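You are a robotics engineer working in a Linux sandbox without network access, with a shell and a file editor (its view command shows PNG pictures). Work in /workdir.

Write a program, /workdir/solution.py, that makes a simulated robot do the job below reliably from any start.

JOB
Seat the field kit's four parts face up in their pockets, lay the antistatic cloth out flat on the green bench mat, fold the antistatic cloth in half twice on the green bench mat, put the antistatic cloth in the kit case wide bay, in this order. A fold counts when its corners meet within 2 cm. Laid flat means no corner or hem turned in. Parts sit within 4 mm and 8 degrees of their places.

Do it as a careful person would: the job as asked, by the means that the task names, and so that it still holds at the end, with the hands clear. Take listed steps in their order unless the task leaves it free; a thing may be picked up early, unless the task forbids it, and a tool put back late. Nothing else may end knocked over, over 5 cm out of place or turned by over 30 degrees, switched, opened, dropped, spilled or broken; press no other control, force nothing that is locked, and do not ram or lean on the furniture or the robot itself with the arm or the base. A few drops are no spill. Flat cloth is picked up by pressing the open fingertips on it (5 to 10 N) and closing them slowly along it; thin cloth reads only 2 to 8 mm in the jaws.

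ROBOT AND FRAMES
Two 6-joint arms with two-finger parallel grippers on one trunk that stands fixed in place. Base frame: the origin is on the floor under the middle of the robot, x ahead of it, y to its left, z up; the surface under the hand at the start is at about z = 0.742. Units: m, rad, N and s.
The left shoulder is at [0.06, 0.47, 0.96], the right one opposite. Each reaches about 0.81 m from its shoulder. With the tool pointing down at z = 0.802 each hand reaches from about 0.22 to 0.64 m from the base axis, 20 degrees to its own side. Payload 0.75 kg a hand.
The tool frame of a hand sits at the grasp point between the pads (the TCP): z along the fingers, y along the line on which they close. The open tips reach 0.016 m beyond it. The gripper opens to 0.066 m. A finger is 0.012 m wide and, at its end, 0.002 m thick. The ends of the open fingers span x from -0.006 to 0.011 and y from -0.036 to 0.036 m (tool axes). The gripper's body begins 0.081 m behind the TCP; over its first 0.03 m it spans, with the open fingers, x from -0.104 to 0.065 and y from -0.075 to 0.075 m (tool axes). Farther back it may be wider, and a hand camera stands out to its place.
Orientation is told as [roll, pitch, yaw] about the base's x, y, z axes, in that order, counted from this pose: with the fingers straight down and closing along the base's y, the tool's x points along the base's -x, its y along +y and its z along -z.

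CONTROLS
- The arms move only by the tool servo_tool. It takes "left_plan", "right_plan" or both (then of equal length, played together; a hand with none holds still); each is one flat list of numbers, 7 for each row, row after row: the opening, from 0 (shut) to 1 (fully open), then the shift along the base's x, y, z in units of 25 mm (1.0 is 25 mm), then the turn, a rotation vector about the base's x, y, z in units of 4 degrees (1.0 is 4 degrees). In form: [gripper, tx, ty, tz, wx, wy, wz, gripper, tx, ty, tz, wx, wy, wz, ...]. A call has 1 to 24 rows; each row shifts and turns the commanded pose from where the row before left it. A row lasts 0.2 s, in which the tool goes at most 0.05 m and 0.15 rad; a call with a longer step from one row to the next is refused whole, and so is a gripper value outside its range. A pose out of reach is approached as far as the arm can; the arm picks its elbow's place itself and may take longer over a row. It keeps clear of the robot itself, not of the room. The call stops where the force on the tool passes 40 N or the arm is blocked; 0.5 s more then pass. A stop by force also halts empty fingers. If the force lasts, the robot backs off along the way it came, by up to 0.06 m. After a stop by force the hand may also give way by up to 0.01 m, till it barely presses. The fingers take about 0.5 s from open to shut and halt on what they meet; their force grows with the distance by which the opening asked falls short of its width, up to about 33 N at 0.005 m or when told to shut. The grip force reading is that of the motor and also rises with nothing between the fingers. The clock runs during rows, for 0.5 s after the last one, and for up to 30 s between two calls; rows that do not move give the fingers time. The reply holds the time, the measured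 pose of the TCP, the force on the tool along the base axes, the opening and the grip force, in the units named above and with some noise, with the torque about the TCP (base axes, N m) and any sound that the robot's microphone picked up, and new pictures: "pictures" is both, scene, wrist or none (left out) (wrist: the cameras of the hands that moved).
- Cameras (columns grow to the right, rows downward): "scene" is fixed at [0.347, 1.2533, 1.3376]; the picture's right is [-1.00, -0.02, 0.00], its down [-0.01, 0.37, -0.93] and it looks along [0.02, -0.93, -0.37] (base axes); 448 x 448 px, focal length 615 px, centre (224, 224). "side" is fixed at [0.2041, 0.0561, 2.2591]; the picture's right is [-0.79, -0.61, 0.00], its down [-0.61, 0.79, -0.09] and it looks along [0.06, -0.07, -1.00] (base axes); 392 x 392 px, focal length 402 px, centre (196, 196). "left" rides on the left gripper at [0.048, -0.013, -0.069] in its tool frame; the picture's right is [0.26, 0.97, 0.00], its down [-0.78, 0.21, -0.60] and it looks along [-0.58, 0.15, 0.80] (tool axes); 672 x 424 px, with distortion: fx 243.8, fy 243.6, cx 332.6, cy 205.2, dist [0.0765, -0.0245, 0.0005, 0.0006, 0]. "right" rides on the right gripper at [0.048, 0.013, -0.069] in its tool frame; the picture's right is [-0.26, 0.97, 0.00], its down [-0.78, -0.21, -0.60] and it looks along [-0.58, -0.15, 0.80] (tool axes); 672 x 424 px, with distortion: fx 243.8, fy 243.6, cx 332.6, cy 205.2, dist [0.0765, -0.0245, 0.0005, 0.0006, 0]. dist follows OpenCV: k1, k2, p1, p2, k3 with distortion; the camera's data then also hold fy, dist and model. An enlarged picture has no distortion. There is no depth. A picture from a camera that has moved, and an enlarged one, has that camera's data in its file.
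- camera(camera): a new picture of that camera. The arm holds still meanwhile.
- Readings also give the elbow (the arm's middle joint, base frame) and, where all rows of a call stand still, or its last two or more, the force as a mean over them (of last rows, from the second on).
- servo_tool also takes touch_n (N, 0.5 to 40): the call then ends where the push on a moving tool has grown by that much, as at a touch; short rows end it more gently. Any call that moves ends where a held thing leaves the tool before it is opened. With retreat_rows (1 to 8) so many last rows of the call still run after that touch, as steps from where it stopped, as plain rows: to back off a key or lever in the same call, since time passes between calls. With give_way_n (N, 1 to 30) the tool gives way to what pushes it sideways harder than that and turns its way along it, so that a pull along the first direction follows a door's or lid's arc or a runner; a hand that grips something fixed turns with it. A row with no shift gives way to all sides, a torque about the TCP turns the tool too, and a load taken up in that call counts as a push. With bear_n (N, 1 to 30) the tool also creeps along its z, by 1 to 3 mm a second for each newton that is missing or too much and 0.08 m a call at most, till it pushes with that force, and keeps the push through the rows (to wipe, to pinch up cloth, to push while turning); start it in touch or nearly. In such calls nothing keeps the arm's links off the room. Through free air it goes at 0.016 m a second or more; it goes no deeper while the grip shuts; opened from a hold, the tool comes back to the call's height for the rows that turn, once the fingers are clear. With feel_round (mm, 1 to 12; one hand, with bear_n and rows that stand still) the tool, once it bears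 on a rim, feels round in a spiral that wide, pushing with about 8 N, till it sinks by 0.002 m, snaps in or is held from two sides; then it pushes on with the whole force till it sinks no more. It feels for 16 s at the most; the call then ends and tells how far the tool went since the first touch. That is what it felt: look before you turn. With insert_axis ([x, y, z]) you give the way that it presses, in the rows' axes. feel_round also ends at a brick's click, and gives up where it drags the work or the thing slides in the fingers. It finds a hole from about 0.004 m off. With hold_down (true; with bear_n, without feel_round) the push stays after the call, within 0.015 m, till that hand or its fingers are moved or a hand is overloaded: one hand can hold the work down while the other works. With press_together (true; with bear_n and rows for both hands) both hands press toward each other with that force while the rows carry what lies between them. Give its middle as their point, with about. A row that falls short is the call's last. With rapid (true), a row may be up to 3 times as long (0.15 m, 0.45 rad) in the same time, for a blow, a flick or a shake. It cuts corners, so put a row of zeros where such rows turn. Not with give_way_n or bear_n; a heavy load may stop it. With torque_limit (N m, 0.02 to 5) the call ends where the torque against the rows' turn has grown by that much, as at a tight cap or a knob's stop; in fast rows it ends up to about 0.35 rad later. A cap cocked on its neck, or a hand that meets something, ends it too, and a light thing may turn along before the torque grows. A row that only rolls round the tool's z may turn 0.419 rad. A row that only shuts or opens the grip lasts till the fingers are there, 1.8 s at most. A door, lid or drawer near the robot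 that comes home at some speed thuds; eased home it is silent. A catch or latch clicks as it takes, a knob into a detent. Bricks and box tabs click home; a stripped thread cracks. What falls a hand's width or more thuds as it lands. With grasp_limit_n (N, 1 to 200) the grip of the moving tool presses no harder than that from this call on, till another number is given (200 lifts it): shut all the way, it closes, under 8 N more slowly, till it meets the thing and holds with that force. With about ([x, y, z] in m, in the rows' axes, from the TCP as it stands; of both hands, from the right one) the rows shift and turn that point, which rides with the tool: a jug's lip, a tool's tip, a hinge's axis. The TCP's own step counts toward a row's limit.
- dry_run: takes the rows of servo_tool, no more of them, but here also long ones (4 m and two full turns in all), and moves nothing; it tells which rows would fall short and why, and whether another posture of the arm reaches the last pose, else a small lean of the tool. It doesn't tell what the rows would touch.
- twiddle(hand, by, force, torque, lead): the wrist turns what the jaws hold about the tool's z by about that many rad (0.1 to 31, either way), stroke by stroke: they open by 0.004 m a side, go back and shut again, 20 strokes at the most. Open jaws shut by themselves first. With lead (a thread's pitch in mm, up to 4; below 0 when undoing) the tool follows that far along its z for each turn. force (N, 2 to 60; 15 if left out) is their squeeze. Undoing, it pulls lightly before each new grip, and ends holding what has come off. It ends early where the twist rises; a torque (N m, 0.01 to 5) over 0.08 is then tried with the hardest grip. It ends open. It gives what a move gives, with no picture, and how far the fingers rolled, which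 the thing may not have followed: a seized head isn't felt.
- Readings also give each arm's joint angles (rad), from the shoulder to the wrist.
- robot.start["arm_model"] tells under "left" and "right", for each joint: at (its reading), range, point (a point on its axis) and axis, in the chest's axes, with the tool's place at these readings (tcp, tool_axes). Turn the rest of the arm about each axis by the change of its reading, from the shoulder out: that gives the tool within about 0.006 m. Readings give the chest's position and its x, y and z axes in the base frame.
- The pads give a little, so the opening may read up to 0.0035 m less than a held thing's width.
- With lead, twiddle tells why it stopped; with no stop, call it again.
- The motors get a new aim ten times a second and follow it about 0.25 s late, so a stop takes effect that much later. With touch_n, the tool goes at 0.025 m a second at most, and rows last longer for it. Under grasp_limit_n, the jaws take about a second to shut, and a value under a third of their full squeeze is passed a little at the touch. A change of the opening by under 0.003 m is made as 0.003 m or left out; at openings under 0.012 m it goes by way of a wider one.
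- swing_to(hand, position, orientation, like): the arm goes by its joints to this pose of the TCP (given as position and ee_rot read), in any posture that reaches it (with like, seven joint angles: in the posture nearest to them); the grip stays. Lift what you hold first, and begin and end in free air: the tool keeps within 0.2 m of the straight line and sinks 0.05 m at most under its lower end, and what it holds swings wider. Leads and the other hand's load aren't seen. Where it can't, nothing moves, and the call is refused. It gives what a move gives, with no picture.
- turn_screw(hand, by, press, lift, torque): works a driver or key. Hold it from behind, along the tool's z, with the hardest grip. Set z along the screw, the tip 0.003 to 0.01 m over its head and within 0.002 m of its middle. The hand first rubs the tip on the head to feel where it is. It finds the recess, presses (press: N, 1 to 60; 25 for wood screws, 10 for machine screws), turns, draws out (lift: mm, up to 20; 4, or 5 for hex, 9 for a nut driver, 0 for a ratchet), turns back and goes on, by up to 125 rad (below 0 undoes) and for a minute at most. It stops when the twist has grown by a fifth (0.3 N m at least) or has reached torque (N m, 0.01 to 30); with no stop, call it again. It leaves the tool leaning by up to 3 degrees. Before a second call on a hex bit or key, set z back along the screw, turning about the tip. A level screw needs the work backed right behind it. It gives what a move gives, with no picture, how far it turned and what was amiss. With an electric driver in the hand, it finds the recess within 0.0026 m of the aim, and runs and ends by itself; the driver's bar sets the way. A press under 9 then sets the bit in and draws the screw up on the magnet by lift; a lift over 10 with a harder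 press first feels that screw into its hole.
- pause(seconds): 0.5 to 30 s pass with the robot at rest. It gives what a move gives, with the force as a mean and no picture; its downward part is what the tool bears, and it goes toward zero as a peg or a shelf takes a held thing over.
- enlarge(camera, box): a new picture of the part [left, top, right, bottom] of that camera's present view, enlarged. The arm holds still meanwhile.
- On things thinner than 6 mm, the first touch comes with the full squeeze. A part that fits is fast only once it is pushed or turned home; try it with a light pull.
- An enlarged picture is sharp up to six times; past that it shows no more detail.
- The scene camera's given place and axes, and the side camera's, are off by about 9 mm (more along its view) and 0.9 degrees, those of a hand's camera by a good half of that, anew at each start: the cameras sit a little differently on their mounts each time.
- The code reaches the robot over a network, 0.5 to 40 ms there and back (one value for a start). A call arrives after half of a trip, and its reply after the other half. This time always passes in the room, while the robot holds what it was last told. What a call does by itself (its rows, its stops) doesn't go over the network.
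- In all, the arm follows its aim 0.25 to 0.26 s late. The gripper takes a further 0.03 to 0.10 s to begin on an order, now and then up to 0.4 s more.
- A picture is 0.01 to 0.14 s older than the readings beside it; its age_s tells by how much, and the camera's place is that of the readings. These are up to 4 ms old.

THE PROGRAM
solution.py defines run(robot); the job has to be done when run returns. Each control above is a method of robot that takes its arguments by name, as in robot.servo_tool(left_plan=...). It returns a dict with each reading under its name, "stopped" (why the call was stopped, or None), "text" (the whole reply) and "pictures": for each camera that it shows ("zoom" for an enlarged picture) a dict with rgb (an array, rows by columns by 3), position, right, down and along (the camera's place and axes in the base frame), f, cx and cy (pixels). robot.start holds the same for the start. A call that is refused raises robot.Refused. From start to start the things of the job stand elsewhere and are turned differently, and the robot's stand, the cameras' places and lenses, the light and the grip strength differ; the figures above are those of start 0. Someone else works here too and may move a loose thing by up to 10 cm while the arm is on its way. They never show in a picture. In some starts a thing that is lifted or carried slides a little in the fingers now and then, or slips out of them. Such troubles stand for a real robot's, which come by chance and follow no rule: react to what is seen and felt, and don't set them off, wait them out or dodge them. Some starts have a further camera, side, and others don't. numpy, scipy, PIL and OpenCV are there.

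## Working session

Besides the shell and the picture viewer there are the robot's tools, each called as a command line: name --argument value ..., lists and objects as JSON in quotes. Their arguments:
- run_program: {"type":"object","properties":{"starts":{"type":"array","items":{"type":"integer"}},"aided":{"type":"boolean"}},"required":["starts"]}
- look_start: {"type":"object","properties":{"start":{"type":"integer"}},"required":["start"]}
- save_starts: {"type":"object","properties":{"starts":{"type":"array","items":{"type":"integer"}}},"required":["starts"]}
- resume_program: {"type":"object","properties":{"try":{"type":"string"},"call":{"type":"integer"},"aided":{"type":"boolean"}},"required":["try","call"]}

Start 0 reads:
time: 0.0
left_position: [0.382, 0.1676, 0.9848]
left_ee_rot: [0.011, 0.01, -0.002]
left_force: [-0.2, -0.3, 0.6]
left_ft_torque: [0.03, 0.05, 0.05]
left_finger_gap: 0.0661
left_grasp_force: 0.0
left_joint angles: [0.754, 0.309, 0.0, 1.405, 0.0, 1.442, 0.75]
left_elbow: [0.168, 0.369, 1.2279]
right_position: [0.2767, -0.0827, 1.0721]
right_ee_rot: [-0.016, 0.007, 0.004]
right_force: [0.2, -0.2, 0.2]
right_ft_torque: [0.03, 0.01, 0.01]
right_finger_gap: 0.0661
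right_grasp_force: 0.1
right_joint angles: [1.061, 0.319, 0.0, 1.1, 0.0, 1.742, 1.056]
right_elbow: [0.1339, -0.3379, 1.2261]
chest position: [0.0, -0.0001, 0.96]
chest axes: [[1.0, 0.0, 0.0], [0.0, 1.0, 0.0], [0.0, 0.0, 1.0]]
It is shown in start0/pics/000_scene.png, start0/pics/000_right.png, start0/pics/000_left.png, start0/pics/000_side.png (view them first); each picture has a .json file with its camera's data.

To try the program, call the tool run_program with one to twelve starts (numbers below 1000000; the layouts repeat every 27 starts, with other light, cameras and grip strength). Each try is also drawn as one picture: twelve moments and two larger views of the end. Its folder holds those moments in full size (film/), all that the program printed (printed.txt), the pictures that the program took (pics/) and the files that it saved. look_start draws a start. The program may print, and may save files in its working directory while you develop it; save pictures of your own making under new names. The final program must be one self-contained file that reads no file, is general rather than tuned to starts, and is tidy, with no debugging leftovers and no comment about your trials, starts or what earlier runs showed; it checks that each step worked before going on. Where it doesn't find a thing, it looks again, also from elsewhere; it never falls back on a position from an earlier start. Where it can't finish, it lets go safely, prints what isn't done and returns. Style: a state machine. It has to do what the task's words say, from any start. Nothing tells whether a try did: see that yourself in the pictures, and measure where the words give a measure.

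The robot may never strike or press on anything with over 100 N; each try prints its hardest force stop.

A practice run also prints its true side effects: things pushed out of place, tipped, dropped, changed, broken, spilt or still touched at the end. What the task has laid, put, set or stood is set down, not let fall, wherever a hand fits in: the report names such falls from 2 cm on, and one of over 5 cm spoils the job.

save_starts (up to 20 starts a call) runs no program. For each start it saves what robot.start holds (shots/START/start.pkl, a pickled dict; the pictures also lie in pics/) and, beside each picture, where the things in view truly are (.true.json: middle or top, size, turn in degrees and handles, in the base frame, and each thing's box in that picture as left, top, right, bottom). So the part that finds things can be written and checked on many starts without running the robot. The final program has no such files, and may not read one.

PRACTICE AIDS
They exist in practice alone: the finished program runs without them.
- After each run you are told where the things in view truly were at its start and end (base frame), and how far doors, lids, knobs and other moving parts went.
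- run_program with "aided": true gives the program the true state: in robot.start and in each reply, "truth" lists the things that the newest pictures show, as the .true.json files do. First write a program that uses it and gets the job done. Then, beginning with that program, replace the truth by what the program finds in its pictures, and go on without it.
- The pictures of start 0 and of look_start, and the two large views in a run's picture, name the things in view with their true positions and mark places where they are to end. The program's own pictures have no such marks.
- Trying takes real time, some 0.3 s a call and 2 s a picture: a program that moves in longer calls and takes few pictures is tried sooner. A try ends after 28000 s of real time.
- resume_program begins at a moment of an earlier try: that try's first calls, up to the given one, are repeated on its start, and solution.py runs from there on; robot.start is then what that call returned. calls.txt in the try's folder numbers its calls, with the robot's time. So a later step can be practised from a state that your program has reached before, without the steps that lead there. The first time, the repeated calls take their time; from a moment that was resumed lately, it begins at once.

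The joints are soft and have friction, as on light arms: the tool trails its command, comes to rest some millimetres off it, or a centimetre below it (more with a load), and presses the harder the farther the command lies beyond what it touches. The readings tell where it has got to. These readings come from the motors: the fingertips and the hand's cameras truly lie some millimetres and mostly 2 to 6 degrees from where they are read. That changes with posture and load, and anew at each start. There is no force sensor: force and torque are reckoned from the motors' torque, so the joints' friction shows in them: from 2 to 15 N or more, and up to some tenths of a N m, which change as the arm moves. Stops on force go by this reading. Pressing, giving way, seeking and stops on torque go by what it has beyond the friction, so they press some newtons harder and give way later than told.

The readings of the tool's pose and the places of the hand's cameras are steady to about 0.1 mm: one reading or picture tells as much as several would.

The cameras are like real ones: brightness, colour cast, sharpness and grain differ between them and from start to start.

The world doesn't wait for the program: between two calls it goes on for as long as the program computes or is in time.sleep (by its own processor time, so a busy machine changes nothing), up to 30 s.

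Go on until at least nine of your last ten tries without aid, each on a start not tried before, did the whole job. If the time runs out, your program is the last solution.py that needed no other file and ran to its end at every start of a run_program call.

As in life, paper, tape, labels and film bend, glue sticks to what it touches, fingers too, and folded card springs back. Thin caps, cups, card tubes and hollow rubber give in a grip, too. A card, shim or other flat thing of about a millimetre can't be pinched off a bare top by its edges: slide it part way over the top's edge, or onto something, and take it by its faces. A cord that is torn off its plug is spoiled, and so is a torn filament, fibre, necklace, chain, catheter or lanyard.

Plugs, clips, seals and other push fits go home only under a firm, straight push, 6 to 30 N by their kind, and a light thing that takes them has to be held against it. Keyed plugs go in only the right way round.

```bash
cd /workdir; ls -laR . | head -50; cat start0/pics/*.json; nproc; free -g; python3 -c "import cv2, scipy, numpy, sys; print(cv2.__version__, scipy.__version__, numpy.__version__, sys.version)"; pip list 2>/dev/null
```

```text
.:
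total 16
drwxr-xr-x  4 agent agent 4096 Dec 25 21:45 .
drwxr-xr-x 22 root  root  4096 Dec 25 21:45 ..
drwxr-xr-x  2 agent agent 4096 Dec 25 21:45 pics
drwxr-xr-x  3 agent agent 4096 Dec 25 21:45 start0

./pics:
total 8
drwxr-xr-x 2 agent agent 4096 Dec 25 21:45 .
drwxr-xr-x 4 agent agent 4096 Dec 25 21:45 ..

./start0:
total 12
drwxr-xr-x 3 agent agent 4096 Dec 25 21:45 .
drwxr-xr-x 4 agent agent 4096 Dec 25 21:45 ..
drwxr-xr-x 2 agent agent 4096 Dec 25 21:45 pics

./start0/pics:
total 1192
drwxr-xr-x 2 agent agent   4096 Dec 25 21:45 .
drwxr-xr-x 3 agent agent   4096 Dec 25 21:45 ..
-rw-r--r-- 1 agent agent    275 Jan  1  1970 000_left.json
-rw-r--r-- 1 agent agent 349409 Jan  1  1970 000_left.png
-rw-r--r-- 1 agent agent    278 Jan  1  1970 000_right.json
-rw-r--r-- 1 agent agent 352571 Jan  1  1970 000_right.png
-rw-r--r-- 1 agent agent    198 Jan  1  1970 000_scene.json
-rw-r--r-- 1 agent agent 247290 Jan  1  1970 000_scene.png
-rw-r--r-- 1 agent agent    197 Jan  1  1970 000_side.json
-rw-r--r-- 1 agent agent 234445 Jan  1  1970 000_side.png
{"position": [0.3344, 0.154, 1.0533], "right": [-0.2535, 0.9672, 0.0126], "down": [0.7827, 0.1974, 0.5902], "along": [0.5684, 0.1595, -0.8071], "f": 243.8, "cx": 332.6, "cy": 205.2, "fy": 243.6, "dist": [0.0765, -0.0245, 0.0005, 0.0006, 0], "model": "radial", "age_s": 0.024}{"position": [0.2294, -0.0695, 1.1418], "right": [0.2525, 0.9675, -0.0163], "down": [0.7805, -0.1937, 0.5944], "along": [0.5719, -0.1629, -0.804], "f": 243.8, "cx": 332.6, "cy": 205.2, "fy": 243.6, "dist": [0.0765, -0.0245, 0.0005, 0.0006, 0], "model": "radial", "age_s": 0.053}{"position": [0.347, 1.2533, 1.3376], "right": [-0.9999, -0.0169, 0.0], "down": [-0.0063, 0.3738, -0.9275], "along": [0.0157, -0.9274, -0.3738], "f": 615.4, "cx": 224.0, "cy": 224.0, "age_s":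 0.043}{"position": [0.2041, 0.0561, 2.2591], "right": [-0.791, -0.6118, 0.0], "down": [-0.6092, 0.7876, -0.0921], "along": [0.0564, -0.0729, -0.9957], "f": 402.4, "cx": 196.0, "cy": 196.0, "age_s": 0.05}2
               total        used        free      shared  buff/cache   available
Mem:               3           0           3           0           0           3
Swap:              0           0           0
4.12.0 1.16.1 2.3.5 3.13.15 (main, Aug  5 2026, 12:25:43) [GCC 15.3.0]
```

View /workdir/start0/pics/000_scene.png

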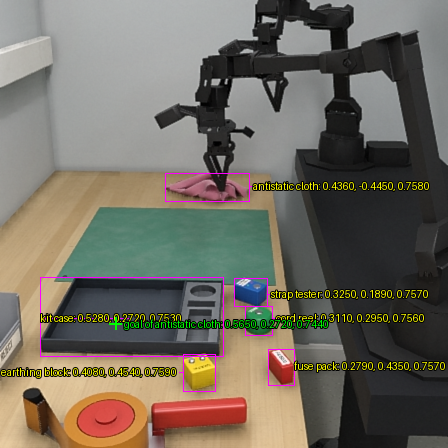

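View /workdir/start0/pics/000_side.png

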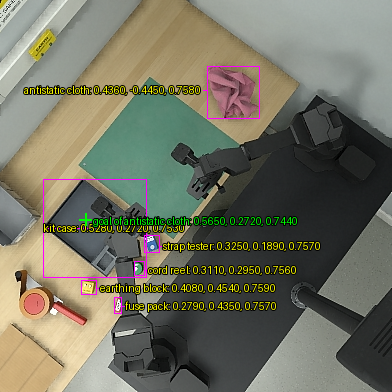

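View /workdir/start0/pics/000_left.png

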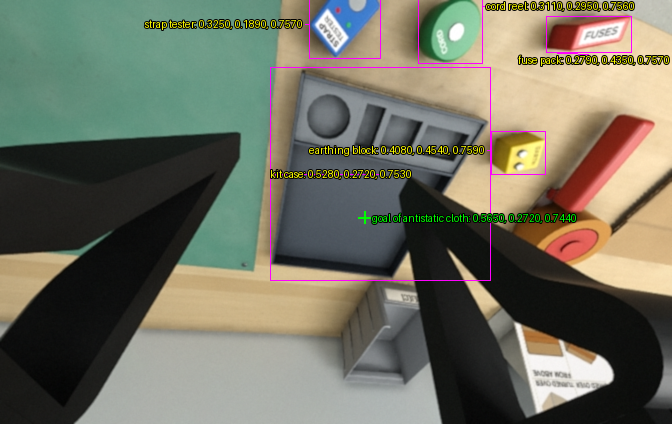

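View /workdir/start0/pics/000_right.png

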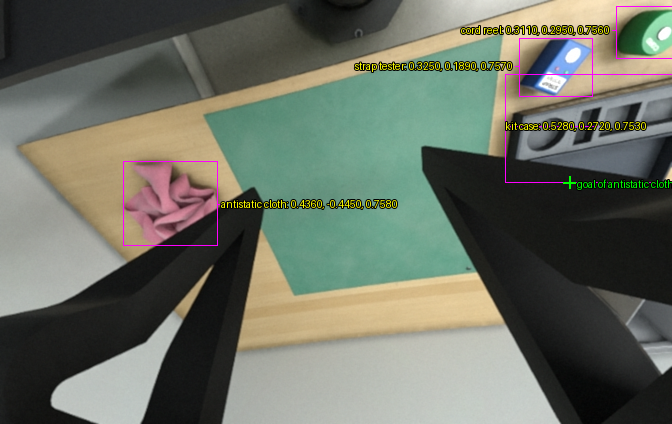

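save_starts --starts '[0,1,2,3,4,5,6,7,8,9,10,11,12,13,14,15,16,17,18,19]'

```text
shots/0: start.pkl, pics/000_scene.true.json, pics/000_right.true.json, pics/000_left.true.json, pics/000_side.true.json
shots/1: start.pkl, pics/000_scene.true.json, pics/000_right.true.json, pics/000_left.true.json, pics/000_side.true.json
shots/2: start.pkl, pics/000_scene.true.json, pics/000_right.true.json, pics/000_left.true.json, pics/000_side.true.json
shots/3: start.pkl, pics/000_scene.true.json, pics/000_right.true.json, pics/000_left.true.json, pics/000_side.true.json
shots/4: start.pkl, pics/000_scene.true.json, pics/000_right.true.json, pics/000_left.true.json, pics/000_side.true.json
shots/5: start.pkl, pics/000_scene.true.json, pics/000_right.true.json, pics/000_left.true.json, pics/000_side.true.json
shots/6: start.pkl, pics/000_scene.true.json, pics/000_right.true.json, pics/000_left.true.json, pics/000_side.true.json
shots/7: start.pkl, pics/000_scene.true.json, pics/000_right.true.json, pics/000_left.true.json, pics/000_side.true.json
shots/8: start.pkl, pics/000_scene.true.json, pics/000_right.true.json, pics/000_left.true.json, pics/000_side.true.json
shots/9: start.pkl, pics/000_scene.true.json, pics/000_right.true.json, pics/000_left.true.json, pics/000_side.true.json
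shots/10: start.pkl, pics/000_scene.true.json, pics/000_right.true.json, pics/000_left.true.json, pics/000_side.true.json
shots/11: start.pkl, pics/000_scene.true.json, pics/000_right.true.json, pics/000_left.true.json, pics/000_side.true.json
shots/12: start.pkl, pics/000_scene.true.json, pics/000_right.true.json, pics/000_left.true.json, pics/000_side.true.json
shots/13: start.pkl, pics/000_scene.true.json, pics/000_right.true.json, pics/000_left.true.json, pics/000_side.true.json
shots/14: start.pkl, pics/000_scene.true.json, pics/000_right.true.json, pics/000_left.true.json, pics/000_side.true.json
shots/15: start.pkl, pics/000_scene.true.json, pics/000_right.true.json, pics/000_left.true.json, pics/000_side.true.json
shots/16: start.pkl, pics/000_scene.true.json, pics/000_right.true.json, pics/000_left.true.json, pics/000_side.true.json
shots/17: start.pkl, pics/000_scene.true.json, pics/000_right.true.json, pics/000_left.true.json, pics/000_side.true.json
shots/18: start.pkl, pics/000_scene.true.json, pics/000_right.true.json, pics/000_left.true.json, pics/000_side.true.json
shots/19: start.pkl, pics/000_scene.true.json, pics/000_right.true.json, pics/000_left.true.json, pics/000_side.true.json
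```

save_starts --starts '[20,21,22,23,24,25,26,27,28,29,30,31,32,33,34,35,36,37,38,39]'

```text
shots/20: start.pkl, pics/000_scene.true.json, pics/000_right.true.json, pics/000_left.true.json, pics/000_side.true.json
shots/21: start.pkl, pics/000_scene.true.json, pics/000_right.true.json, pics/000_left.true.json, pics/000_side.true.json
shots/22: start.pkl, pics/000_scene.true.json, pics/000_right.true.json, pics/000_left.true.json, pics/000_side.true.json
shots/23: start.pkl, pics/000_scene.true.json, pics/000_right.true.json, pics/000_left.true.json, pics/000_side.true.json
shots/24: start.pkl, pics/000_scene.true.json, pics/000_right.true.json, pics/000_left.true.json, pics/000_side.true.json
shots/25: start.pkl, pics/000_scene.true.json, pics/000_right.true.json, pics/000_left.true.json, pics/000_side.true.json
shots/26: start.pkl, pics/000_scene.true.json, pics/000_right.true.json, pics/000_left.true.json, pics/000_side.true.json
shots/27: start.pkl, pics/000_scene.true.json, pics/000_right.true.json, pics/000_left.true.json, pics/000_side.true.json
shots/28: start.pkl, pics/000_scene.true.json, pics/000_right.true.json, pics/000_left.true.json, pics/000_side.true.json
shots/29: start.pkl, pics/000_scene.true.json, pics/000_right.true.json, pics/000_left.true.json, pics/000_side.true.json
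shots/30: start.pkl, pics/000_scene.true.json, pics/000_right.true.json, pics/000_left.true.json, pics/000_side.true.json
shots/31: start.pkl, pics/000_scene.true.json, pics/000_right.true.json, pics/000_left.true.json, pics/000_side.true.json
shots/32: start.pkl, pics/000_scene.true.json, pics/000_right.true.json, pics/000_left.true.json, pics/000_side.true.json
shots/33: start.pkl, pics/000_scene.true.json, pics/000_right.true.json, pics/000_left.true.json, pics/000_side.true.json
shots/34: start.pkl, pics/000_scene.true.json, pics/000_right.true.json, pics/000_left.true.json, pics/000_side.true.json
shots/35: start.pkl, pics/000_scene.true.json, pics/000_right.true.json, pics/000_left.true.json, pics/000_side.true.json
shots/36: start.pkl, pics/000_scene.true.json, pics/000_right.true.json, pics/000_left.true.json, pics/000_side.true.json
shots/37: start.pkl, pics/000_scene.true.json, pics/000_right.true.json, pics/000_left.true.json, pics/000_side.true.json
shots/38: start.pkl, pics/000_scene.true.json, pics/000_right.true.json, pics/000_left.true.json, pics/000_side.true.json
shots/39: start.pkl, pics/000_scene.true.json, pics/000_right.true.json, pics/000_left.true.json, pics/000_side.true.json
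```

```bash
cd /workdir; ls shots/0 shots/0/pics; cat shots/0/pics/000_scene.true.json; echo; python3 -c "
import pickle
s=pickle.load(open('shots/0/start.pkl','rb'))
for k,v in s.items():
    if k=='pictures':
        for c,p in v.items(): print(c,{a:(b.shape if a=='rgb' else b) for a,b in p.items()})
    else: print(k,':',v)
"
```

```text
shots/0:
pics
start.pkl

shots/0/pics:
000_left.json
000_left.png
000_left.true.json
000_right.json
000_right.png
000_right.true.json
000_scene.json
000_scene.png
000_scene.true.json
000_side.json
000_side.png
000_side.true.json
{"time_s": 0.0, "things": [{"name": "strap tester", "centre": [0.325, 0.189, 0.757], "size": [0.036, 0.056, 0.034], "yaw": -122.0, "tilt": 0, "foot_top_z": [0.74, 0.774], "box": [234, 278, 267, 306]}, {"name": "earthing block", "centre": [0.408, 0.454, 0.759], "size": [0.04, 0.04, 0.039], "yaw": 27.0, "tilt": 0, "foot_top_z": [0.74, 0.779], "box": [183, 354, 215, 391]}, {"name": "fuse pack", "centre": [0.279, 0.435, 0.757], "size": [0.05, 0.022, 0.034], "yaw": 113.0, "tilt": 0, "foot_top_z": [0.74, 0.774], "box": [268, 349, 294, 385]}, {"name": "cord reel", "centre": [0.311, 0.295, 0.756], "size": [0.049, 0.049, 0.033], "yaw": -133.0, "tilt": 0, "foot_top_z": [0.74, 0.773], "box": [245, 306, 272, 335]}, {"name": "antistatic cloth", "centre": [0.436, -0.445, 0.758], "corners": [[0.321, -0.469, 0.748], [0.456, -0.538, 0.747], [0.57, -0.463, 0.742], [0.4, -0.352, 0.757]], "top_z": 0.803, "own_corners": [[0.333, -0.471, 0.741], [0.387, -0.389, 0.741], [0.523, -0.493, 0.741], [0.456, -0.532, 0.767]], "lies_open": 0.24, "box": [165, 173, 249, 201]}, {"name": "green bench mat", "top": [0.5, -0.09, 0.742], "size": [0.436, 0.456], "yaw": -90.0}, {"name": "kit case wide bay", "top": [0.565, 0.272, 0.744], "size": [0.216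, 0.216], "yaw": -90.0}, {"name": "kit case", "centre": [0.528, 0.272, 0.753], "size": [0.3, 0.228, 0.026], "yaw": -180.0, "tilt": 0, "foot_top_z": [0.74, 0.766], "box": [40, 277, 223, 356]}]}
stopped : None
text : time: 0.0
left_position: [0.382, 0.1676, 0.9848]
left_ee_rot: [0.011, 0.01, -0.002]
left_force: [-0.2, -0.3, 0.6]
left_ft_torque: [0.03, 0.05, 0.05]
left_finger_gap: 0.0661
left_grasp_force: 0.0
left_joint angles: [0.754, 0.309, 0.0, 1.405, 0.0, 1.442, 0.75]
left_elbow: [0.168, 0.369, 1.2279]
right_position: [0.2767, -0.0827, 1.0721]
right_ee_rot: [-0.016, 0.007, 0.004]
right_force: [0.2, -0.2, 0.2]
right_ft_torque: [0.03, 0.01, 0.01]
right_finger_gap: 0.0661
right_grasp_force: 0.1
right_joint angles: [1.061, 0.319, 0.0, 1.1, 0.0, 1.742, 1.056]
right_elbow: [0.1339, -0.3379, 1.2261]
chest position: [0.0, -0.0001, 0.96]
chest axes: [[1.0, 0.0, 0.0], [0.0, 1.0, 0.0], [0.0, 0.0, 1.0]]
time : 0.0
left_position : [0.382, 0.1676, 0.9848]
left_ee_rot : [0.011, 0.01, -0.002]
left_force : [-0.2, -0.3, 0.6]
left_ft_torque : [0.03, 0.05, 0.05]
left_finger_gap : 0.0661
left_grasp_force : 0.0
left_joint angles : [0.754, 0.309, 0.0, 1.405, 0.0, 1.442, 0.75]
left_elbow : [0.168, 0.369, 1.2279]
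right_position : [0.2767, -0.0827, 1.0721]
right_ee_rot : [-0.016, 0.007, 0.004]
right_force : [0.2, -0.2, 0.2]
right_ft_torque : [0.03, 0.01, 0.01]
right_finger_gap : 0.0661
right_grasp_force : 0.1
right_joint angles : [1.061, 0.319, 0.0, 1.1, 0.0, 1.742, 1.056]
right_elbow : [0.1339, -0.3379, 1.2261]
chest position : [0.0, -0.0001, 0.96]
chest axes : [[1.0, 0.0, 0.0], [0.0, 1.0, 0.0], [0.0, 0.0, 1.0]]
scene {'position': array([0.347 , 1.2533, 1.3376]), 'right': array([-0.9999, -0.0169,  0.    ]), 'down': array([-0.0063,  0.3738, -0.9275]), 'along': array([ 0.0157, -0.9274, -0.3738]), 'f': 615.4, 'cx': 224.0, 'cy': 224.0, 'age_s': 0.043, 'rgb': (448, 448, 3)}
right {'position': array([ 0.2294, -0.0695,  1.1418]), 'right': array([ 0.2525,  0.9675, -0.0163]), 'down': array([ 0.7805, -0.1937,  0.5944]), 'along': array([ 0.5719, -0.1629, -0.804 ]), 'f': 243.8, 'cx': 332.6, 'cy': 205.2, 'fy': 243.6, 'dist': array([ 0.0765, -0.0245,  0.0005,  0.0006,  0.    ]), 'model': 'radial', 'age_s': 0.053, 'rgb': (424, 672, 3)}
left {'position': array([0.3344, 0.154 , 1.0533]), 'right': array([-0.2535,  0.9672,  0.0126]), 'down': array([0.7827, 0.1974, 0.5902]), 'along': array([ 0.5684,  0.1595, -0.8071]), 'f': 243.8, 'cx': 332.6, 'cy': 205.2, 'fy': 243.6, 'dist': array([ 0.0765, -0.0245,  0.0005,  0.0006,  0.    ]), 'model': 'radial', 'age_s': 0.024, 'rgb': (424, 672, 3)}
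side {'position': array([0.2041, 0.0561, 2.2591]), 'right': array([-0.791 , -0.6118,  0.    ]), 'down': array([-0.6092,  0.7876, -0.0921]), 'along': array([ 0.0564, -0.0729, -0.9957]), 'f': 402.4, 'cx': 196.0, 'cy': 196.0, 'age_s': 0.05, 'rgb': (392, 392, 3)}
arm_model : {'left': {'at': [0.75398, 0.3091, 0.0, 1.40586, 0.00087, 1.44199, 0.75067], 'range': [[-3.05433, 3.05433], [-1.81514, 1.22173], [0.0, 0.0], [0.03491, 3.10669], [-3.05433, 3.05433], [-1.8326, 2.19911], [-3.05433, 3.05433]], 'point': [[0.06, 0.47, -0.0481], [0.06, 0.47, 0.0], [0.06, 0.47, 0.0], [0.1679, 0.3687, 0.2677], [0.3122, 0.2332, 0.239], [0.3843, 0.1655, 0.2246], [0.3831, 0.1665, 0.1199]], 'axis': [[0.0, 0.0, -1.0], [0.6845, 0.729, 0.0], [0.0, 0.0, 0.0], [0.6845, 0.729, 0.0], [-0.7215, 0.6774, 0.1436], [0.6844, 0.7291, -0.0009], [0.0118, -0.0099, 0.9999]], 'slides': [False, False, False, False, False, False, False], 'tcp': [0.382, 0.1675, 0.0249], 'tool_axes': [[-0.9999, 0.0024, 0.011], [0.0025, 0.9999, 0.0099], [-0.011, 0.0099, -0.9999]]}, 'right': {'at': [1.06081, 0.31922, 0.0, 1.09868, -0.00052, 1.74114, 1.05662], 'range': [[-3.05433, 3.05433], [-1.81514, 1.22173], [0.0, 0.0], [0.03491, 3.10669], [-3.05433, 3.05433], [-1.8326, 2.19911], [-3.05433, 3.05433]], 'point': [[0.06, -0.47, -0.048], [0.06, -0.47, 0.0], [0.06, -0.47, 0.0], [0.1336, -0.3385, 0.2662], [0.23, -0.166, 0.2966], [0.2783, -0.0797, 0.3119], [0.2775, -0.0813, 0.2071]], 'axis': [[0.0, 0.0, 1.0], [-0.8728, 0.4882, 0.0], [0.0, 0.0, 0.0], [-0.8728, 0.4882, 0.0], [0.4825, 0.8626, 0.1523], [-0.8727, 0.4882, -0.0005], [-0.008, -0.0154, -0.9998]], 'slides': [False, False, False, False, False, False, False], 'tcp': [0.2768, -0.0828, 0.1121], 'tool_axes': [[-1.0, -0.0033, 0.0073], [-0.0034, 0.9999, -0.0154], [-0.0072, -0.0154, -0.9999]]}}
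```

```bash
cd /workdir; cat > tab.py <<'E'
import json,pickle,glob,numpy as np
for i in range(40):
    s=pickle.load(open(f'shots/{i}/start.pkl','rb'))
    th={}
    for f in glob.glob(f'shots/{i}/pics/*.true.json'):
        for t in json.load(open(f))['things']: th[t['name']]=t
    print('---',i,list(s['pictures']), 'L',s['left_position'],'R',s['right_position'],'scene',s['pictures']['scene']['position'], 'sh',s['arm_model']['left']['point'][1],s['chest position'])
    for n,t in sorted(th.items()):
        print('   ',n,t.get('centre',t.get('top')),t.get('size'),t.get('yaw'),t.get('tilt',''),t.get('lies_open',''),t.get('top_z',''))
E
python3 tab.py | head -250
```

```text
--- 0 ['scene', 'right', 'left', 'side'] L [0.382, 0.1676, 0.9848] R [0.2767, -0.0827, 1.0721] scene [0.347  1.2533 1.3376] sh [0.06, 0.47, 0.0] [0.0, -0.0001, 0.96]
    antistatic cloth [0.436, -0.445, 0.758] None None  0.24 0.803
    cord reel [0.311, 0.295, 0.756] [0.049, 0.049, 0.033] -133.0 0  
    earthing block [0.408, 0.454, 0.759] [0.04, 0.04, 0.039] 27.0 0  
    fuse pack [0.279, 0.435, 0.757] [0.05, 0.022, 0.034] 113.0 0  
    green bench mat [0.5, -0.09, 0.742] [0.436, 0.456] -90.0   
    kit case [0.528, 0.272, 0.753] [0.3, 0.228, 0.026] -180.0 0  
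    kit case wide bay [0.565, 0.272, 0.744] [0.216, 0.216] -90.0   
    strap tester [0.325, 0.189, 0.757] [0.036, 0.056, 0.034] -122.0 0  
--- 1 ['scene', 'right', 'left', 'side'] L [0.3568, 0.2176, 1.0299] R [0.3346, -0.1107, 1.0036] scene [0.4951 0.9    1.2491] sh [0.06, 0.47, 0.0] [-0.0, -0.0001, 0.9598]
    antistatic cloth [0.409, -0.445, 0.758] None None  0.28 0.806
    cord reel [0.305, 0.181, 0.756] [0.049, 0.049, 0.033] -57.0 0  
    earthing block [0.301, 0.394, 0.759] [0.04, 0.04, 0.039] -101.0 0  
    fuse pack [0.426, 0.458, 0.757] [0.05, 0.022, 0.034] -155.0 0  
    green bench mat [0.5, -0.09, 0.742] [0.436, 0.456] -90.0   
    kit case [0.528, 0.272, 0.753] [0.3, 0.228, 0.026] -180.0 0  
    kit case wide bay [0.565, 0.272, 0.744] [0.216, 0.216] -90.0   
    strap tester [0.32, 0.3, 0.757] [0.036, 0.056, 0.034] -81.0 0  
--- 2 ['scene', 'right', 'left', 'side'] L [0.2791, 0.0743, 1.0672] R [0.4484, -0.2916, 0.9987] scene [0.5697 0.8106 1.3135] sh [0.06, 0.47, 0.0] [-0.0001, -0.0001, 0.9601]
    antistatic cloth [0.459, -0.562, 0.759] None None  0.28 0.812
    cord reel [0.324, 0.123, 0.756] [0.049, 0.049, 0.033] -177.0 0  
    earthing block [0.319, 0.262, 0.759] [0.04, 0.04, 0.039] -102.0 0  
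    fuse pack [0.322, 0.364, 0.757] [0.05, 0.022, 0.034] -17.0 0  
    green bench mat [0.501, -0.14, 0.742] [0.436, 0.456] -90.0   
    kit case [0.528, 0.222, 0.753] [0.3, 0.228, 0.026] -180.0 0  
    kit case wide bay [0.565, 0.222, 0.744] [0.216, 0.216] -90.0   
    strap tester [0.313, 0.196, 0.757] [0.036, 0.056, 0.034] -91.0 0  
--- 3 ['scene', 'right', 'left', 'side'] L [0.2775, 0.082, 1.078] R [0.311, -0.168, 1.0806] scene [0.4044 0.8639 1.1553] sh [0.06, 0.47, 0.0] [0.0, 0.0001, 0.9601]
    antistatic cloth [0.443, -0.589, 0.759] None None  0.25 0.802
    cord reel [0.264, 0.06, 0.756] [0.049, 0.049, 0.033] -126.0 0  
    earthing block [0.329, 0.248, 0.759] [0.04, 0.04, 0.039] -81.0 0  
    fuse pack [0.368, 0.352, 0.757] [0.05, 0.022, 0.034] 118.0 0  
    green bench mat [0.501, -0.19, 0.742] [0.436, 0.456] -90.0   
    kit case [0.528, 0.172, 0.753] [0.3, 0.228, 0.026] -180.0 0  
    kit case wide bay [0.565, 0.172, 0.744] [0.216, 0.216] -90.0   
    strap tester [0.332, 0.181, 0.757] [0.036, 0.056, 0.034] -105.0 0  
--- 4 ['scene', 'right', 'left', 'side'] L [0.3659, 0.2008, 1.0299] R [0.3856, -0.157, 0.9794] scene [0.6232 0.9327 1.1017] sh [0.06, 0.47, 0.0] [-0.0, -0.0001, 0.9599]
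    antistatic cloth [0.511, -0.452, 0.757] None None  0.27 0.803
    cord reel [0.303, 0.305, 0.756] [0.049, 0.049, 0.033] 123.0 0  
    earthing block [0.443, 0.462, 0.759] [0.04, 0.04, 0.039] -124.0 0  
    fuse pack [0.331, 0.481, 0.757] [0.05, 0.022, 0.034] 179.0 0  
    green bench mat [0.5, -0.09, 0.742] [0.436, 0.456] -90.0   
    kit case [0.528, 0.272, 0.753] [0.3, 0.228, 0.026] -180.0 0  
    kit case wide bay [0.565, 0.272, 0.744] [0.216, 0.216] -90.0   
    strap tester [0.316, 0.225, 0.757] [0.036, 0.056, 0.034] 111.0 0  
--- 5 ['scene', 'right', 'left', 'side'] L [0.4016, 0.2317, 1.0016] R [0.2775, -0.0768, 1.0367] scene [-0.1093  1.1114  1.3412] sh [0.06, 0.47, 0.0] [0.0001, 0.0002, 0.96]
    antistatic cloth [0.457, -0.467, 0.759] None None  0.26 0.806
    cord reel [0.311, 0.27, 0.756] [0.049, 0.049, 0.033] 82.0 0  
    earthing block [0.331, 0.42, 0.759] [0.04, 0.04, 0.039] -29.0 0  
    fuse pack [0.429, 0.436, 0.757] [0.05, 0.022, 0.034] -100.0 0  
    green bench mat [0.501, -0.09, 0.742] [0.436, 0.456] -90.0   
    kit case [0.528, 0.272, 0.753] [0.3, 0.228, 0.026] -180.0 0  
    kit case wide bay [0.565, 0.272, 0.744] [0.216, 0.216] -90.0   
    strap tester [0.343, 0.145, 0.758] [0.036, 0.056, 0.034] -180.0 3  
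--- 6 ['scene', 'right', 'left', 'side'] L [0.3332, 0.117, 1.0279] R [0.3305, -0.1231, 1.0017] scene [0.3154 1.5992 1.493 ] sh [0.06, 0.47, 0.0] [0.0001, 0.0001, 0.96]
    antistatic cloth [0.527, -0.446, 0.757] None None  0.29 0.806
    cord reel [0.292, 0.161, 0.756] [0.049, 0.049, 0.033] -112.0 0  
    earthing block [0.342, 0.456, 0.759] [0.04, 0.04, 0.039] -86.0 0  
    fuse pack [0.33, 0.336, 0.757] [0.05, 0.022, 0.034] 78.0 0  
    green bench mat [0.5, -0.09, 0.742] [0.436, 0.456] -90.0   
    kit case [0.528, 0.272, 0.753] [0.3, 0.228, 0.026] -180.0 0  
    kit case wide bay [0.565, 0.272, 0.744] [0.216, 0.216] -90.0   
    strap tester [0.332, 0.243, 0.757] [0.036, 0.056, 0.034] -79.0 0  
--- 7 ['scene', 'right', 'left', 'side'] L [0.3723, 0.1877, 1.0067] R [0.3785, -0.1745, 0.998] scene [0.2083 1.2575 1.1222] sh [0.06, 0.47, 0.0] [-0.0, 0.0, 0.9602]
    antistatic cloth [0.535, -0.512, 0.76] None None  0.27 0.805
    cord reel [0.317, 0.186, 0.756] [0.049, 0.049, 0.033] -98.0 0  
    earthing block [0.376, 0.431, 0.759] [0.04, 0.04, 0.039] 3.0 0  
    fuse pack [0.318, 0.404, 0.757] [0.05, 0.022, 0.034] 97.0 0  
    green bench mat [0.5, -0.09, 0.742] [0.436, 0.456] -90.0   
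    kit case [0.528, 0.272, 0.753] [0.3, 0.228, 0.026] -180.0 0  
    kit case wide bay [0.565, 0.272, 0.744] [0.216, 0.216] -90.0   
    strap tester [0.316, 0.26, 0.757] [0.036, 0.056, 0.034] -85.0 0  
--- 8 ['scene', 'right', 'left', 'side'] L [0.3118, 0.1668, 1.0636] R [0.3903, -0.1434, 0.9745] scene [0.0243 0.8373 1.2706] sh [0.06, 0.47, 0.0] [0.0002, -0.0001, 0.9598]
    antistatic cloth [0.493, -0.432, 0.758] None None  0.25 0.799
    cord reel [0.298, 0.161, 0.756] [0.049, 0.049, 0.033] 58.0 0  
    earthing block [0.305, 0.331, 0.759] [0.04, 0.04, 0.039] 131.0 0  
    fuse pack [0.354, 0.471, 0.757] [0.05, 0.022, 0.034] 96.0 0  
    green bench mat [0.5, -0.09, 0.742] [0.436, 0.456] -90.0   
    kit case [0.528, 0.272, 0.753] [0.3, 0.228, 0.026] -180.0 0  
    kit case wide bay [0.565, 0.272, 0.744] [0.216, 0.216] -90.0   
    strap tester [0.319, 0.242, 0.757] [0.036, 0.056, 0.034] -68.0 0  
--- 9 ['scene', 'right', 'left', 'side'] L [0.2654, 0.1148, 1.0735] R [0.3191, -0.1494, 1.0662] scene [0.377  0.8917 1.2529] sh [0.06, 0.47, 0.0] [0.0001, -0.0002, 0.9599]
    antistatic cloth [0.504, -0.512, 0.76] None None  0.3 0.809
    cord reel [0.316, 0.122, 0.756] [0.049, 0.049, 0.033] -90.0 0  
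    earthing block [0.328, 0.279, 0.759] [0.04, 0.04, 0.039] -89.0 0  
    fuse pack [0.3, 0.185, 0.757] [0.05, 0.022, 0.034] 32.0 0  
    green bench mat [0.5, -0.14, 0.742] [0.436, 0.456] -90.0   
    kit case [0.528, 0.222, 0.753] [0.3, 0.228, 0.026] -180.0 0  
    kit case wide bay [0.565, 0.222, 0.744] [0.216, 0.216] -90.0   
    strap tester [0.321, 0.417, 0.757] [0.036, 0.056, 0.034] 47.0 0  
--- 10 ['scene', 'right', 'left', 'side'] L [0.2644, 0.116, 1.0692] R [0.3244, -0.1378, 1.0019] scene [0.4982 1.3075 1.1378] sh [0.06, 0.47, 0.0] [-0.0001, 0.0002, 0.96]
    antistatic cloth [0.469, -0.418, 0.756] None None  0.29 0.799
    cord reel [0.316, 0.174, 0.756] [0.049, 0.049, 0.033] 153.0 0  
    earthing block [0.334, 0.473, 0.759] [0.04, 0.04, 0.039] 82.0 0  
    fuse pack [0.463, 0.44, 0.757] [0.05, 0.022, 0.034] 136.0 0  
    green bench mat [0.5, -0.09, 0.742] [0.436, 0.456] -90.0   
    kit case [0.528, 0.272, 0.753] [0.3, 0.228, 0.026] -180.0 0  
    kit case wide bay [0.565, 0.272, 0.744] [0.216, 0.216] -90.0   
    strap tester [0.31, 0.347, 0.757] [0.036, 0.056, 0.034] 80.0 0  
--- 11 ['scene', 'right', 'left', 'side'] L [0.325, 0.1382, 0.9943] R [0.2733, -0.0921, 1.0553] scene [0.3548 1.2855 1.1797] sh [0.06, 0.47, 0.0] [0.0001, 0.0, 0.9601]
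    antistatic cloth [0.458, -0.533, 0.76] None None  0.28 0.806
    cord reel [0.305, 0.181, 0.756] [0.049, 0.049, 0.033] 57.0 0  
    earthing block [0.341, 0.45, 0.759] [0.04, 0.04, 0.039] -131.0 0  
    fuse pack [0.316, 0.361, 0.757] [0.05, 0.022, 0.034] -65.0 0  
    green bench mat [0.5, -0.09, 0.742] [0.436, 0.456] -90.0   
    kit case [0.528, 0.272, 0.753] [0.3, 0.228, 0.026] -180.0 0  
    kit case wide bay [0.565, 0.272, 0.744] [0.216, 0.216] -90.0   
    strap tester [0.33, 0.26, 0.757] [0.036, 0.056, 0.034] -84.0 0  
--- 12 ['scene', 'right', 'left', 'side'] L [0.2806, 0.0663, 1.0489] R [0.323, -0.1418, 1.0478] scene [0.5815 0.7966 1.32  ] sh [0.06, 0.47, 0.0] [-0.0001, -0.0, 0.96]
    antistatic cloth [0.438, -0.51, 0.757] None None  0.24 0.799
    cord reel [0.311, 0.121, 0.756] [0.049, 0.049, 0.033] -88.0 0  
    earthing block [0.335, 0.269, 0.759] [0.04, 0.04, 0.039] -113.0 0  
    fuse pack [0.312, 0.35, 0.757] [0.05, 0.022, 0.034] -10.0 0  
    green bench mat [0.501, -0.14, 0.742] [0.436, 0.456] -90.0   
    kit case [0.528, 0.222, 0.753] [0.3, 0.228, 0.026] -180.0 0  
    kit case wide bay [0.565, 0.222, 0.744] [0.216, 0.216] -90.0   
    strap tester [0.32, 0.197, 0.757] [0.036, 0.056, 0.034] -82.0 0  
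--- 13 ['scene', 'right', 'left', 'side'] L [0.3282, 0.1294, 0.9931] R [0.3171, -0.1547, 1.0384] scene [0.395  0.8438 1.303 ] sh [0.06, 0.47, 0.0] [-0.0, 0.0, 0.9601]
    antistatic cloth [0.479, -0.472, 0.757] None None  0.28 0.799
    cord reel [0.316, 0.172, 0.756] [0.049, 0.049, 0.033] -90.0 0  
    earthing block [0.332, 0.414, 0.759] [0.04, 0.04, 0.039] -90.0 0  
    fuse pack [0.299, 0.345, 0.757] [0.05, 0.022, 0.034] -122.0 0  
    green bench mat [0.501, -0.09, 0.742] [0.436, 0.456] -90.0   
    kit case [0.528, 0.272, 0.753] [0.3, 0.228, 0.026] -180.0 0  
    kit case wide bay [0.565, 0.272, 0.744] [0.216, 0.216] -90.0   
    strap tester [0.31, 0.242, 0.757] [0.036, 0.056, 0.034] -88.0 0  
--- 14 ['scene', 'right', 'left', 'side'] L [0.3718, 0.189, 1.0148] R [0.4028, -0.2028, 0.9906] scene [0.0812 0.8963 1.1829] sh [0.06, 0.47, 0.0] [0.0001, -0.0001, 0.9601]
    antistatic cloth [0.554, -0.474, 0.758] None None  0.3 0.806
    cord reel [0.316, 0.172, 0.756] [0.049, 0.049, 0.033] -90.0 0  
    earthing block [0.303, 0.337, 0.759] [0.04, 0.04, 0.039] -164.0 0  
    fuse pack [0.292, 0.463, 0.757] [0.05, 0.022, 0.034] -109.0 0  
    green bench mat [0.5, -0.09, 0.742] [0.436, 0.456] -90.0   
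    kit case [0.528, 0.272, 0.753] [0.3, 0.228, 0.026] -180.0 0  
    kit case wide bay [0.565, 0.272, 0.744] [0.216, 0.216] -90.0   
    strap tester [0.306, 0.25, 0.757] [0.036, 0.056, 0.034] -99.0 0  
--- 15 ['scene', 'right', 'left', 'side'] L [0.325, 0.1382, 1.0495] R [0.3277, -0.1309, 1.0229] scene [0.3071 0.9246 1.1441] sh [0.06, 0.47, 0.0] [0.0003, -0.0001, 0.9598]
    antistatic cloth [0.525, -0.394, 0.758] None None  0.25 0.804
    cord reel [0.319, 0.181, 0.756] [0.049, 0.049, 0.033] 135.0 0  
    earthing block [0.303, 0.289, 0.759] [0.04, 0.04, 0.039] -92.0 0  
    fuse pack [0.315, 0.428, 0.757] [0.05, 0.022, 0.034] 168.0 0  
    green bench mat [0.5, -0.09, 0.742] [0.436, 0.456] -90.0   
    kit case [0.528, 0.272, 0.753] [0.3, 0.228, 0.026] -180.0 0  
    kit case wide bay [0.565, 0.272, 0.744] [0.216, 0.216] -90.0   
    strap tester [0.433, 0.44, 0.757] [0.036, 0.056, 0.034] 127.0 0  
--- 16 ['scene', 'right', 'left', 'side'] L [0.3758, 0.1818, 0.9958] R [0.3379, -0.1007, 1.0372] scene [0.6113 0.9299 1.0973] sh [0.06, 0.47, 0.0] [0.0, 0.0001, 0.9599]
    antistatic cloth [0.479, -0.503, 0.758] None None  0.27 0.798
    cord reel [0.357, 0.157, 0.756] [0.049, 0.049, 0.033] -164.0 0  
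    earthing block [0.361, 0.359, 0.759] [0.04, 0.04, 0.039] -35.0 0  
    fuse pack [0.368, 0.448, 0.757] [0.05, 0.022, 0.034] 132.0 0  
    green bench mat [0.551, -0.09, 0.742] [0.436, 0.456] -90.0   
    kit case [0.578, 0.272, 0.753] [0.3, 0.228, 0.026] -180.0 0  
    kit case wide bay [0.615, 0.272, 0.744] [0.216, 0.216] -90.0   
    strap tester [0.347, 0.232, 0.757] [0.036, 0.056, 0.034] -86.0 0  
--- 17 ['scene', 'right', 'left', 'side'] L [0.3717, 0.1891, 0.9771] R [0.271, -0.0986, 1.0716] scene [0.3404 0.9479 1.0712] sh [0.06, 0.47, 0.0] [-0.0, 0.0001, 0.96]
    antistatic cloth [0.45, -0.503, 0.758] None None  0.27 0.806
    cord reel [0.312, 0.185, 0.756] [0.049, 0.049, 0.033] -99.0 0  
    earthing block [0.413, 0.451, 0.759] [0.04, 0.04, 0.039] -77.0 0  
    fuse pack [0.301, 0.373, 0.757] [0.05, 0.022, 0.034] -8.0 0  
    green bench mat [0.5, -0.09, 0.742] [0.436, 0.456] -90.0   
    kit case [0.528, 0.272, 0.753] [0.3, 0.228, 0.026] -180.0 0  
    kit case wide bay [0.565, 0.272, 0.744] [0.216, 0.216] -90.0   
    strap tester [0.313, 0.3, 0.757] [0.036, 0.056, 0.034] -85.0 0  
--- 18 ['scene', 'right', 'left', 'side'] L [0.3681, 0.1966, 0.9768] R [0.2717, -0.0979, 1.0768] scene [0.4984 0.9151 1.1715] sh [0.06, 0.47, 0.0] [0.0001, 0.0, 0.9602]
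    antistatic cloth [0.444, -0.499, 0.756] None None  0.28 0.802
    cord reel [0.325, 0.155, 0.756] [0.049, 0.049, 0.033] 120.0 0  
    earthing block [0.322, 0.442, 0.759] [0.04, 0.04, 0.039] -69.0 0  
    fuse pack [0.337, 0.372, 0.757] [0.05, 0.022, 0.034] -119.0 0  
    green bench mat [0.5, -0.09, 0.742] [0.436, 0.456] -90.0   
    kit case [0.528, 0.272, 0.753] [0.3, 0.228, 0.026] -180.0 0  
    kit case wide bay [0.565, 0.272, 0.744] [0.216, 0.216] -90.0   
    strap tester [0.308, 0.228, 0.757] [0.036, 0.056, 0.034] -104.0 0  
--- 19 ['scene', 'right', 'left', 'side'] L [0.366, 0.202, 1.0455] R [0.3823, -0.1657, 0.9736] scene [0.35   1.2023 1.3757] sh [0.06, 0.47, 0.0] [-0.0002, 0.0, 0.96]
    antistatic cloth [0.487, -0.506, 0.758] None None  0.25 0.805
    cord reel [0.303, 0.174, 0.756] [0.049, 0.049, 0.033] -107.0 0  
    earthing block [0.325, 0.346, 0.759] [0.04, 0.04, 0.039] 73.0 0  
    fuse pack [0.438, 0.433, 0.757] [0.05, 0.022, 0.034] 172.0 0  
    green bench mat [0.5, -0.09, 0.742] [0.436, 0.456] -90.0   
    kit case [0.528, 0.272, 0.753] [0.3, 0.228, 0.026] -180.0 0  
    kit case wide bay [0.565, 0.272, 0.744] [0.216, 0.216] -90.0   
    strap tester [0.308, 0.267, 0.757] [0.036, 0.056, 0.034] 107.0 0  
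--- 20 ['scene', 'right', 'left', 'side'] L [0.3303, 0.1258, 1.0296] R [0.3713, -0.1898, 0.983] scene [0.5799 0.8275 1.2998] sh [0.06, 0.47, 0.0] [0.0001, -0.0001, 0.9598]
    antistatic cloth [0.451, -0.492, 0.757] None None  0.32 0.798
    cord reel [0.297, 0.135, 0.756] [0.049, 0.049, 0.033] -95.0 0  
    earthing block [0.295, 0.272, 0.759] [0.04, 0.04, 0.039] -55.0 0  
    fuse pack [0.299, 0.373, 0.757] [0.05, 0.022, 0.034] 107.0 0  
    green bench mat [0.5, -0.14, 0.742] [0.436, 0.456] -90.0   
    kit case [0.528, 0.222, 0.753] [0.3, 0.228, 0.026] -180.0 0  
    kit case wide bay [0.565, 0.222, 0.744] [0.216, 0.216] -90.0   
    strap tester [0.322, 0.195, 0.757] [0.036, 0.056, 0.034] -92.0 0  
--- 21 ['scene', 'right', 'left', 'side'] L [0.3778, 0.1764, 0.9947] R [0.2609, -0.1238, 1.0782] scene [0.0637 0.8708 1.1484] sh [0.06, 0.47, 0.0] [-0.0001, 0.0001, 0.9601]
    antistatic cloth [0.443, -0.431, 0.759] None None  0.24 0.805
    cord reel [0.311, 0.203, 0.756] [0.049, 0.049, 0.033] -166.0 0  
    earthing block [0.39, 0.448, 0.759] [0.04, 0.04, 0.039] 42.0 0  
    fuse pack [0.322, 0.362, 0.757] [0.05, 0.022, 0.034] -1.0 0  
    green bench mat [0.5, -0.09, 0.742] [0.436, 0.456] -90.0   
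    kit case [0.528, 0.272, 0.753] [0.3, 0.228, 0.026] -180.0 0  
    kit case wide bay [0.565, 0.272, 0.744] [0.216, 0.216] -90.0   
    strap tester [0.325, 0.282, 0.757] [0.036, 0.056, 0.034] -80.0 0  
--- 22 ['scene', 'right', 'left', 'side'] L [0.3775, 0.1779, 0.9839] R [0.3894, -0.1478, 0.9514] scene [0.4912 0.9283 1.0769] sh [0.06, 0.47, 0.0] [0.0001, 0.0001, 0.96]
    antistatic cloth [0.437, -0.453, 0.759] None None  0.25 0.8
    cord reel [0.321, 0.154, 0.756] [0.049, 0.049, 0.033] 140.0 0  
    earthing block [0.315, 0.352, 0.759] [0.04, 0.04, 0.039] -95.0 0  
    fuse pack [0.333, 0.435, 0.757] [0.05, 0.022, 0.034] -135.0 0  
    green bench mat [0.5, -0.09, 0.742] [0.436, 0.456] -90.0   
    kit case [0.528, 0.272, 0.753] [0.3, 0.228, 0.026] -180.0 0  
    kit case wide bay [0.565, 0.272, 0.744] [0.216, 0.216] -90.0   
    strap tester [0.312, 0.269, 0.757] [0.036, 0.056, 0.034] -84.0 0  
--- 23 ['scene', 'right', 'left', 'side'] L [0.3302, 0.1245, 0.9981] R [0.2678, -0.1087, 1.071] scene [0.2426 1.2259 1.3482] sh [0.06, 0.47, 0.0] [0.0, 0.0001, 0.9601]
    antistatic cloth [0.494, -0.461, 0.758] None None  0.26 0.807
    cord reel [0.324, 0.147, 0.758] [0.049, 0.049, 0.033] 8.0 3  
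    earthing block [0.325, 0.399, 0.759] [0.04, 0.04, 0.039] 160.0 0  
    fuse pack [0.338, 0.455, 0.757] [0.05, 0.022, 0.034] -173.0 0  
    green bench mat [0.5, -0.09, 0.742] [0.436, 0.456] -90.0   
    kit case [0.528, 0.272, 0.753] [0.3, 0.228, 0.026] -180.0 0  
    kit case wide bay [0.565, 0.272, 0.744] [0.216, 0.216] -90.0   
    strap tester [0.32, 0.23, 0.757] [0.036, 0.056, 0.034] -172.0 0  
--- 24 ['scene', 'right', 'left', 'side'] L [0.3411, 0.0887, 1.0084] R [0.2693, -0.1044, 1.0642] scene [0.7594 0.8017 1.252 ] sh [0.06, 0.47, 0.0] [0.0001, 0.0, 0.96]
    antistatic cloth [0.484, -0.546, 0.758] None None  0.26 0.796
    cord reel [0.298, 0.139, 0.756] [0.049, 0.049, 0.033] -84.0 0  
    earthing block [0.307, 0.419, 0.759] [0.04, 0.04, 0.039] -52.0 0  
    fuse pack [0.385, 0.385, 0.757] [0.05, 0.022, 0.034] 179.0 0  
    green bench mat [0.5, -0.14, 0.742] [0.436, 0.456] -90.0   
    kit case [0.528, 0.222, 0.753] [0.3, 0.228, 0.026] -180.0 0  
    kit case wide bay [0.565, 0.222, 0.744] [0.216, 0.216] -90.0   
    strap tester [0.326, 0.232, 0.757] [0.036, 0.056, 0.034] -89.0 0  
--- 25 ['scene', 'right', 'left', 'side'] L [0.3119, 0.1656, 1.0582] R [0.3413, -0.0873, 1.0257] scene [0.098  0.9048 1.1847] sh [0.06, 0.47, 0.0] [-0.0, -0.0, 0.9602]
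    antistatic cloth [0.472, -0.413, 0.758] None None  0.26 0.806
    cord reel [0.305, 0.211, 0.756] [0.049, 0.049, 0.033] -17.0 0  
    earthing block [0.321, 0.285, 0.759] [0.04, 0.04, 0.039] -39.0 0  
    fuse pack [0.285, 0.426, 0.757] [0.05, 0.022, 0.034] 102.0 0  
    green bench mat [0.5, -0.09, 0.742] [0.436, 0.456] -90.0   
    kit case [0.528, 0.272, 0.753] [0.3, 0.228, 0.026] -180.0 0  
    kit case wide bay [0.565, 0.272, 0.744] [0.216, 0.216] -90.0   
    strap tester [0.416, 0.462, 0.757] [0.036, 0.056, 0.034] -28.0 0  
--- 26 ['scene', 'right', 'left', 'side'] L [0.2622, 0.1211, 1.0769] R [0.3347, -0.1093, 0.9794] scene [0.1013 0.9026 1.153 ] sh [0.06, 0.47, 0.0] [0.0001, -0.0001, 0.96]
    antistatic cloth [0.454, -0.437, 0.758] None None  0.29 0.801
    cord reel [0.312, 0.396, 0.756] [0.049, 0.049, 0.033] 117.0 0  
    earthing block [0.294, 0.466, 0.759] [0.04, 0.04, 0.039] -85.0 0  
    fuse pack [0.297, 0.281, 0.757] [0.05, 0.022, 0.034] 3.0 0  
    green bench mat [0.5, -0.09, 0.742] [0.436, 0.456] -90.0   
    kit case [0.528, 0.272, 0.753] [0.3, 0.228, 0.026] -180.0 0  
    kit case wide bay [0.565, 0.272, 0.744] [0.216, 0.216] -90.0   
    strap tester [0.31, 0.228, 0.757] [0.036, 0.056, 0.034] -79.0 0  
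--- 27 ['scene', 'right', 'left', 'side'] L [0.4407, 0.2683, 0.9966] R [0.3401, -0.0928, 0.9731] scene [0.1921 0.919  1.1733] sh [0.06, 0.47, 0.0] [0.0001, 0.0001, 0.9599]
    antistatic cloth [0.436, -0.445, 0.758] None None  0.24 0.803
    cord reel [0.311, 0.295, 0.756] [0.049, 0.049, 0.033] -133.0 0  
    earthing block [0.408, 0.454, 0.759] [0.04, 0.04, 0.039] 27.0 0  
    fuse pack [0.279, 0.435, 0.757] [0.05, 0.022, 0.034] 113.0 0  
    green bench mat [0.5, -0.09, 0.742] [0.436, 0.456] -90.0   
    kit case [0.528, 0.272, 0.753] [0.3, 0.228, 0.026] -180.0 0  Exception ignored on flushing sys.stdout:
BrokenPipeError: [Errno 32] Broken pipe
```

```bash
cd /workdir; mkdir -p v; cat > mont.py <<'E'
import pickle,numpy as np,cv2,sys
cam=sys.argv[1]; ids=range(int(sys.argv[2]),int(sys.argv[3])); cols=int(sys.argv[4])
ims=[]
for i in ids:
    s=pickle.load(open(f'shots/{i}/start.pkl','rb'))
    if cam in s['pictures']:
        im=s['pictures'][cam]['rgb'][:,:,::-1].copy()
        cv2.putText(im,str(i),(5,25),0,0.9,(0,0,255),2); ims.append(im)
h=max(i.shape[0] for i in ims); w=max(i.shape[1] for i in ims)
ims=[cv2.copyMakeBorder(i,0,h-i.shape[0],0,w-i.shape[1],0) for i in ims]
while len(ims)%cols: ims.append(np.zeros_like(ims[0]))
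cv2.imwrite(sys.argv[5],np.vstack([np.hstack(ims[r:r+cols]) for r in range(0,len(ims),cols)]))
E
python3 mont.py scene 0 12 4 v/scene0.png; python3 mont.py scene 12 28 4 v/scene1.png; python3 mont.py side 0 16 4 v/side0.png
```

```text
(no output)
```

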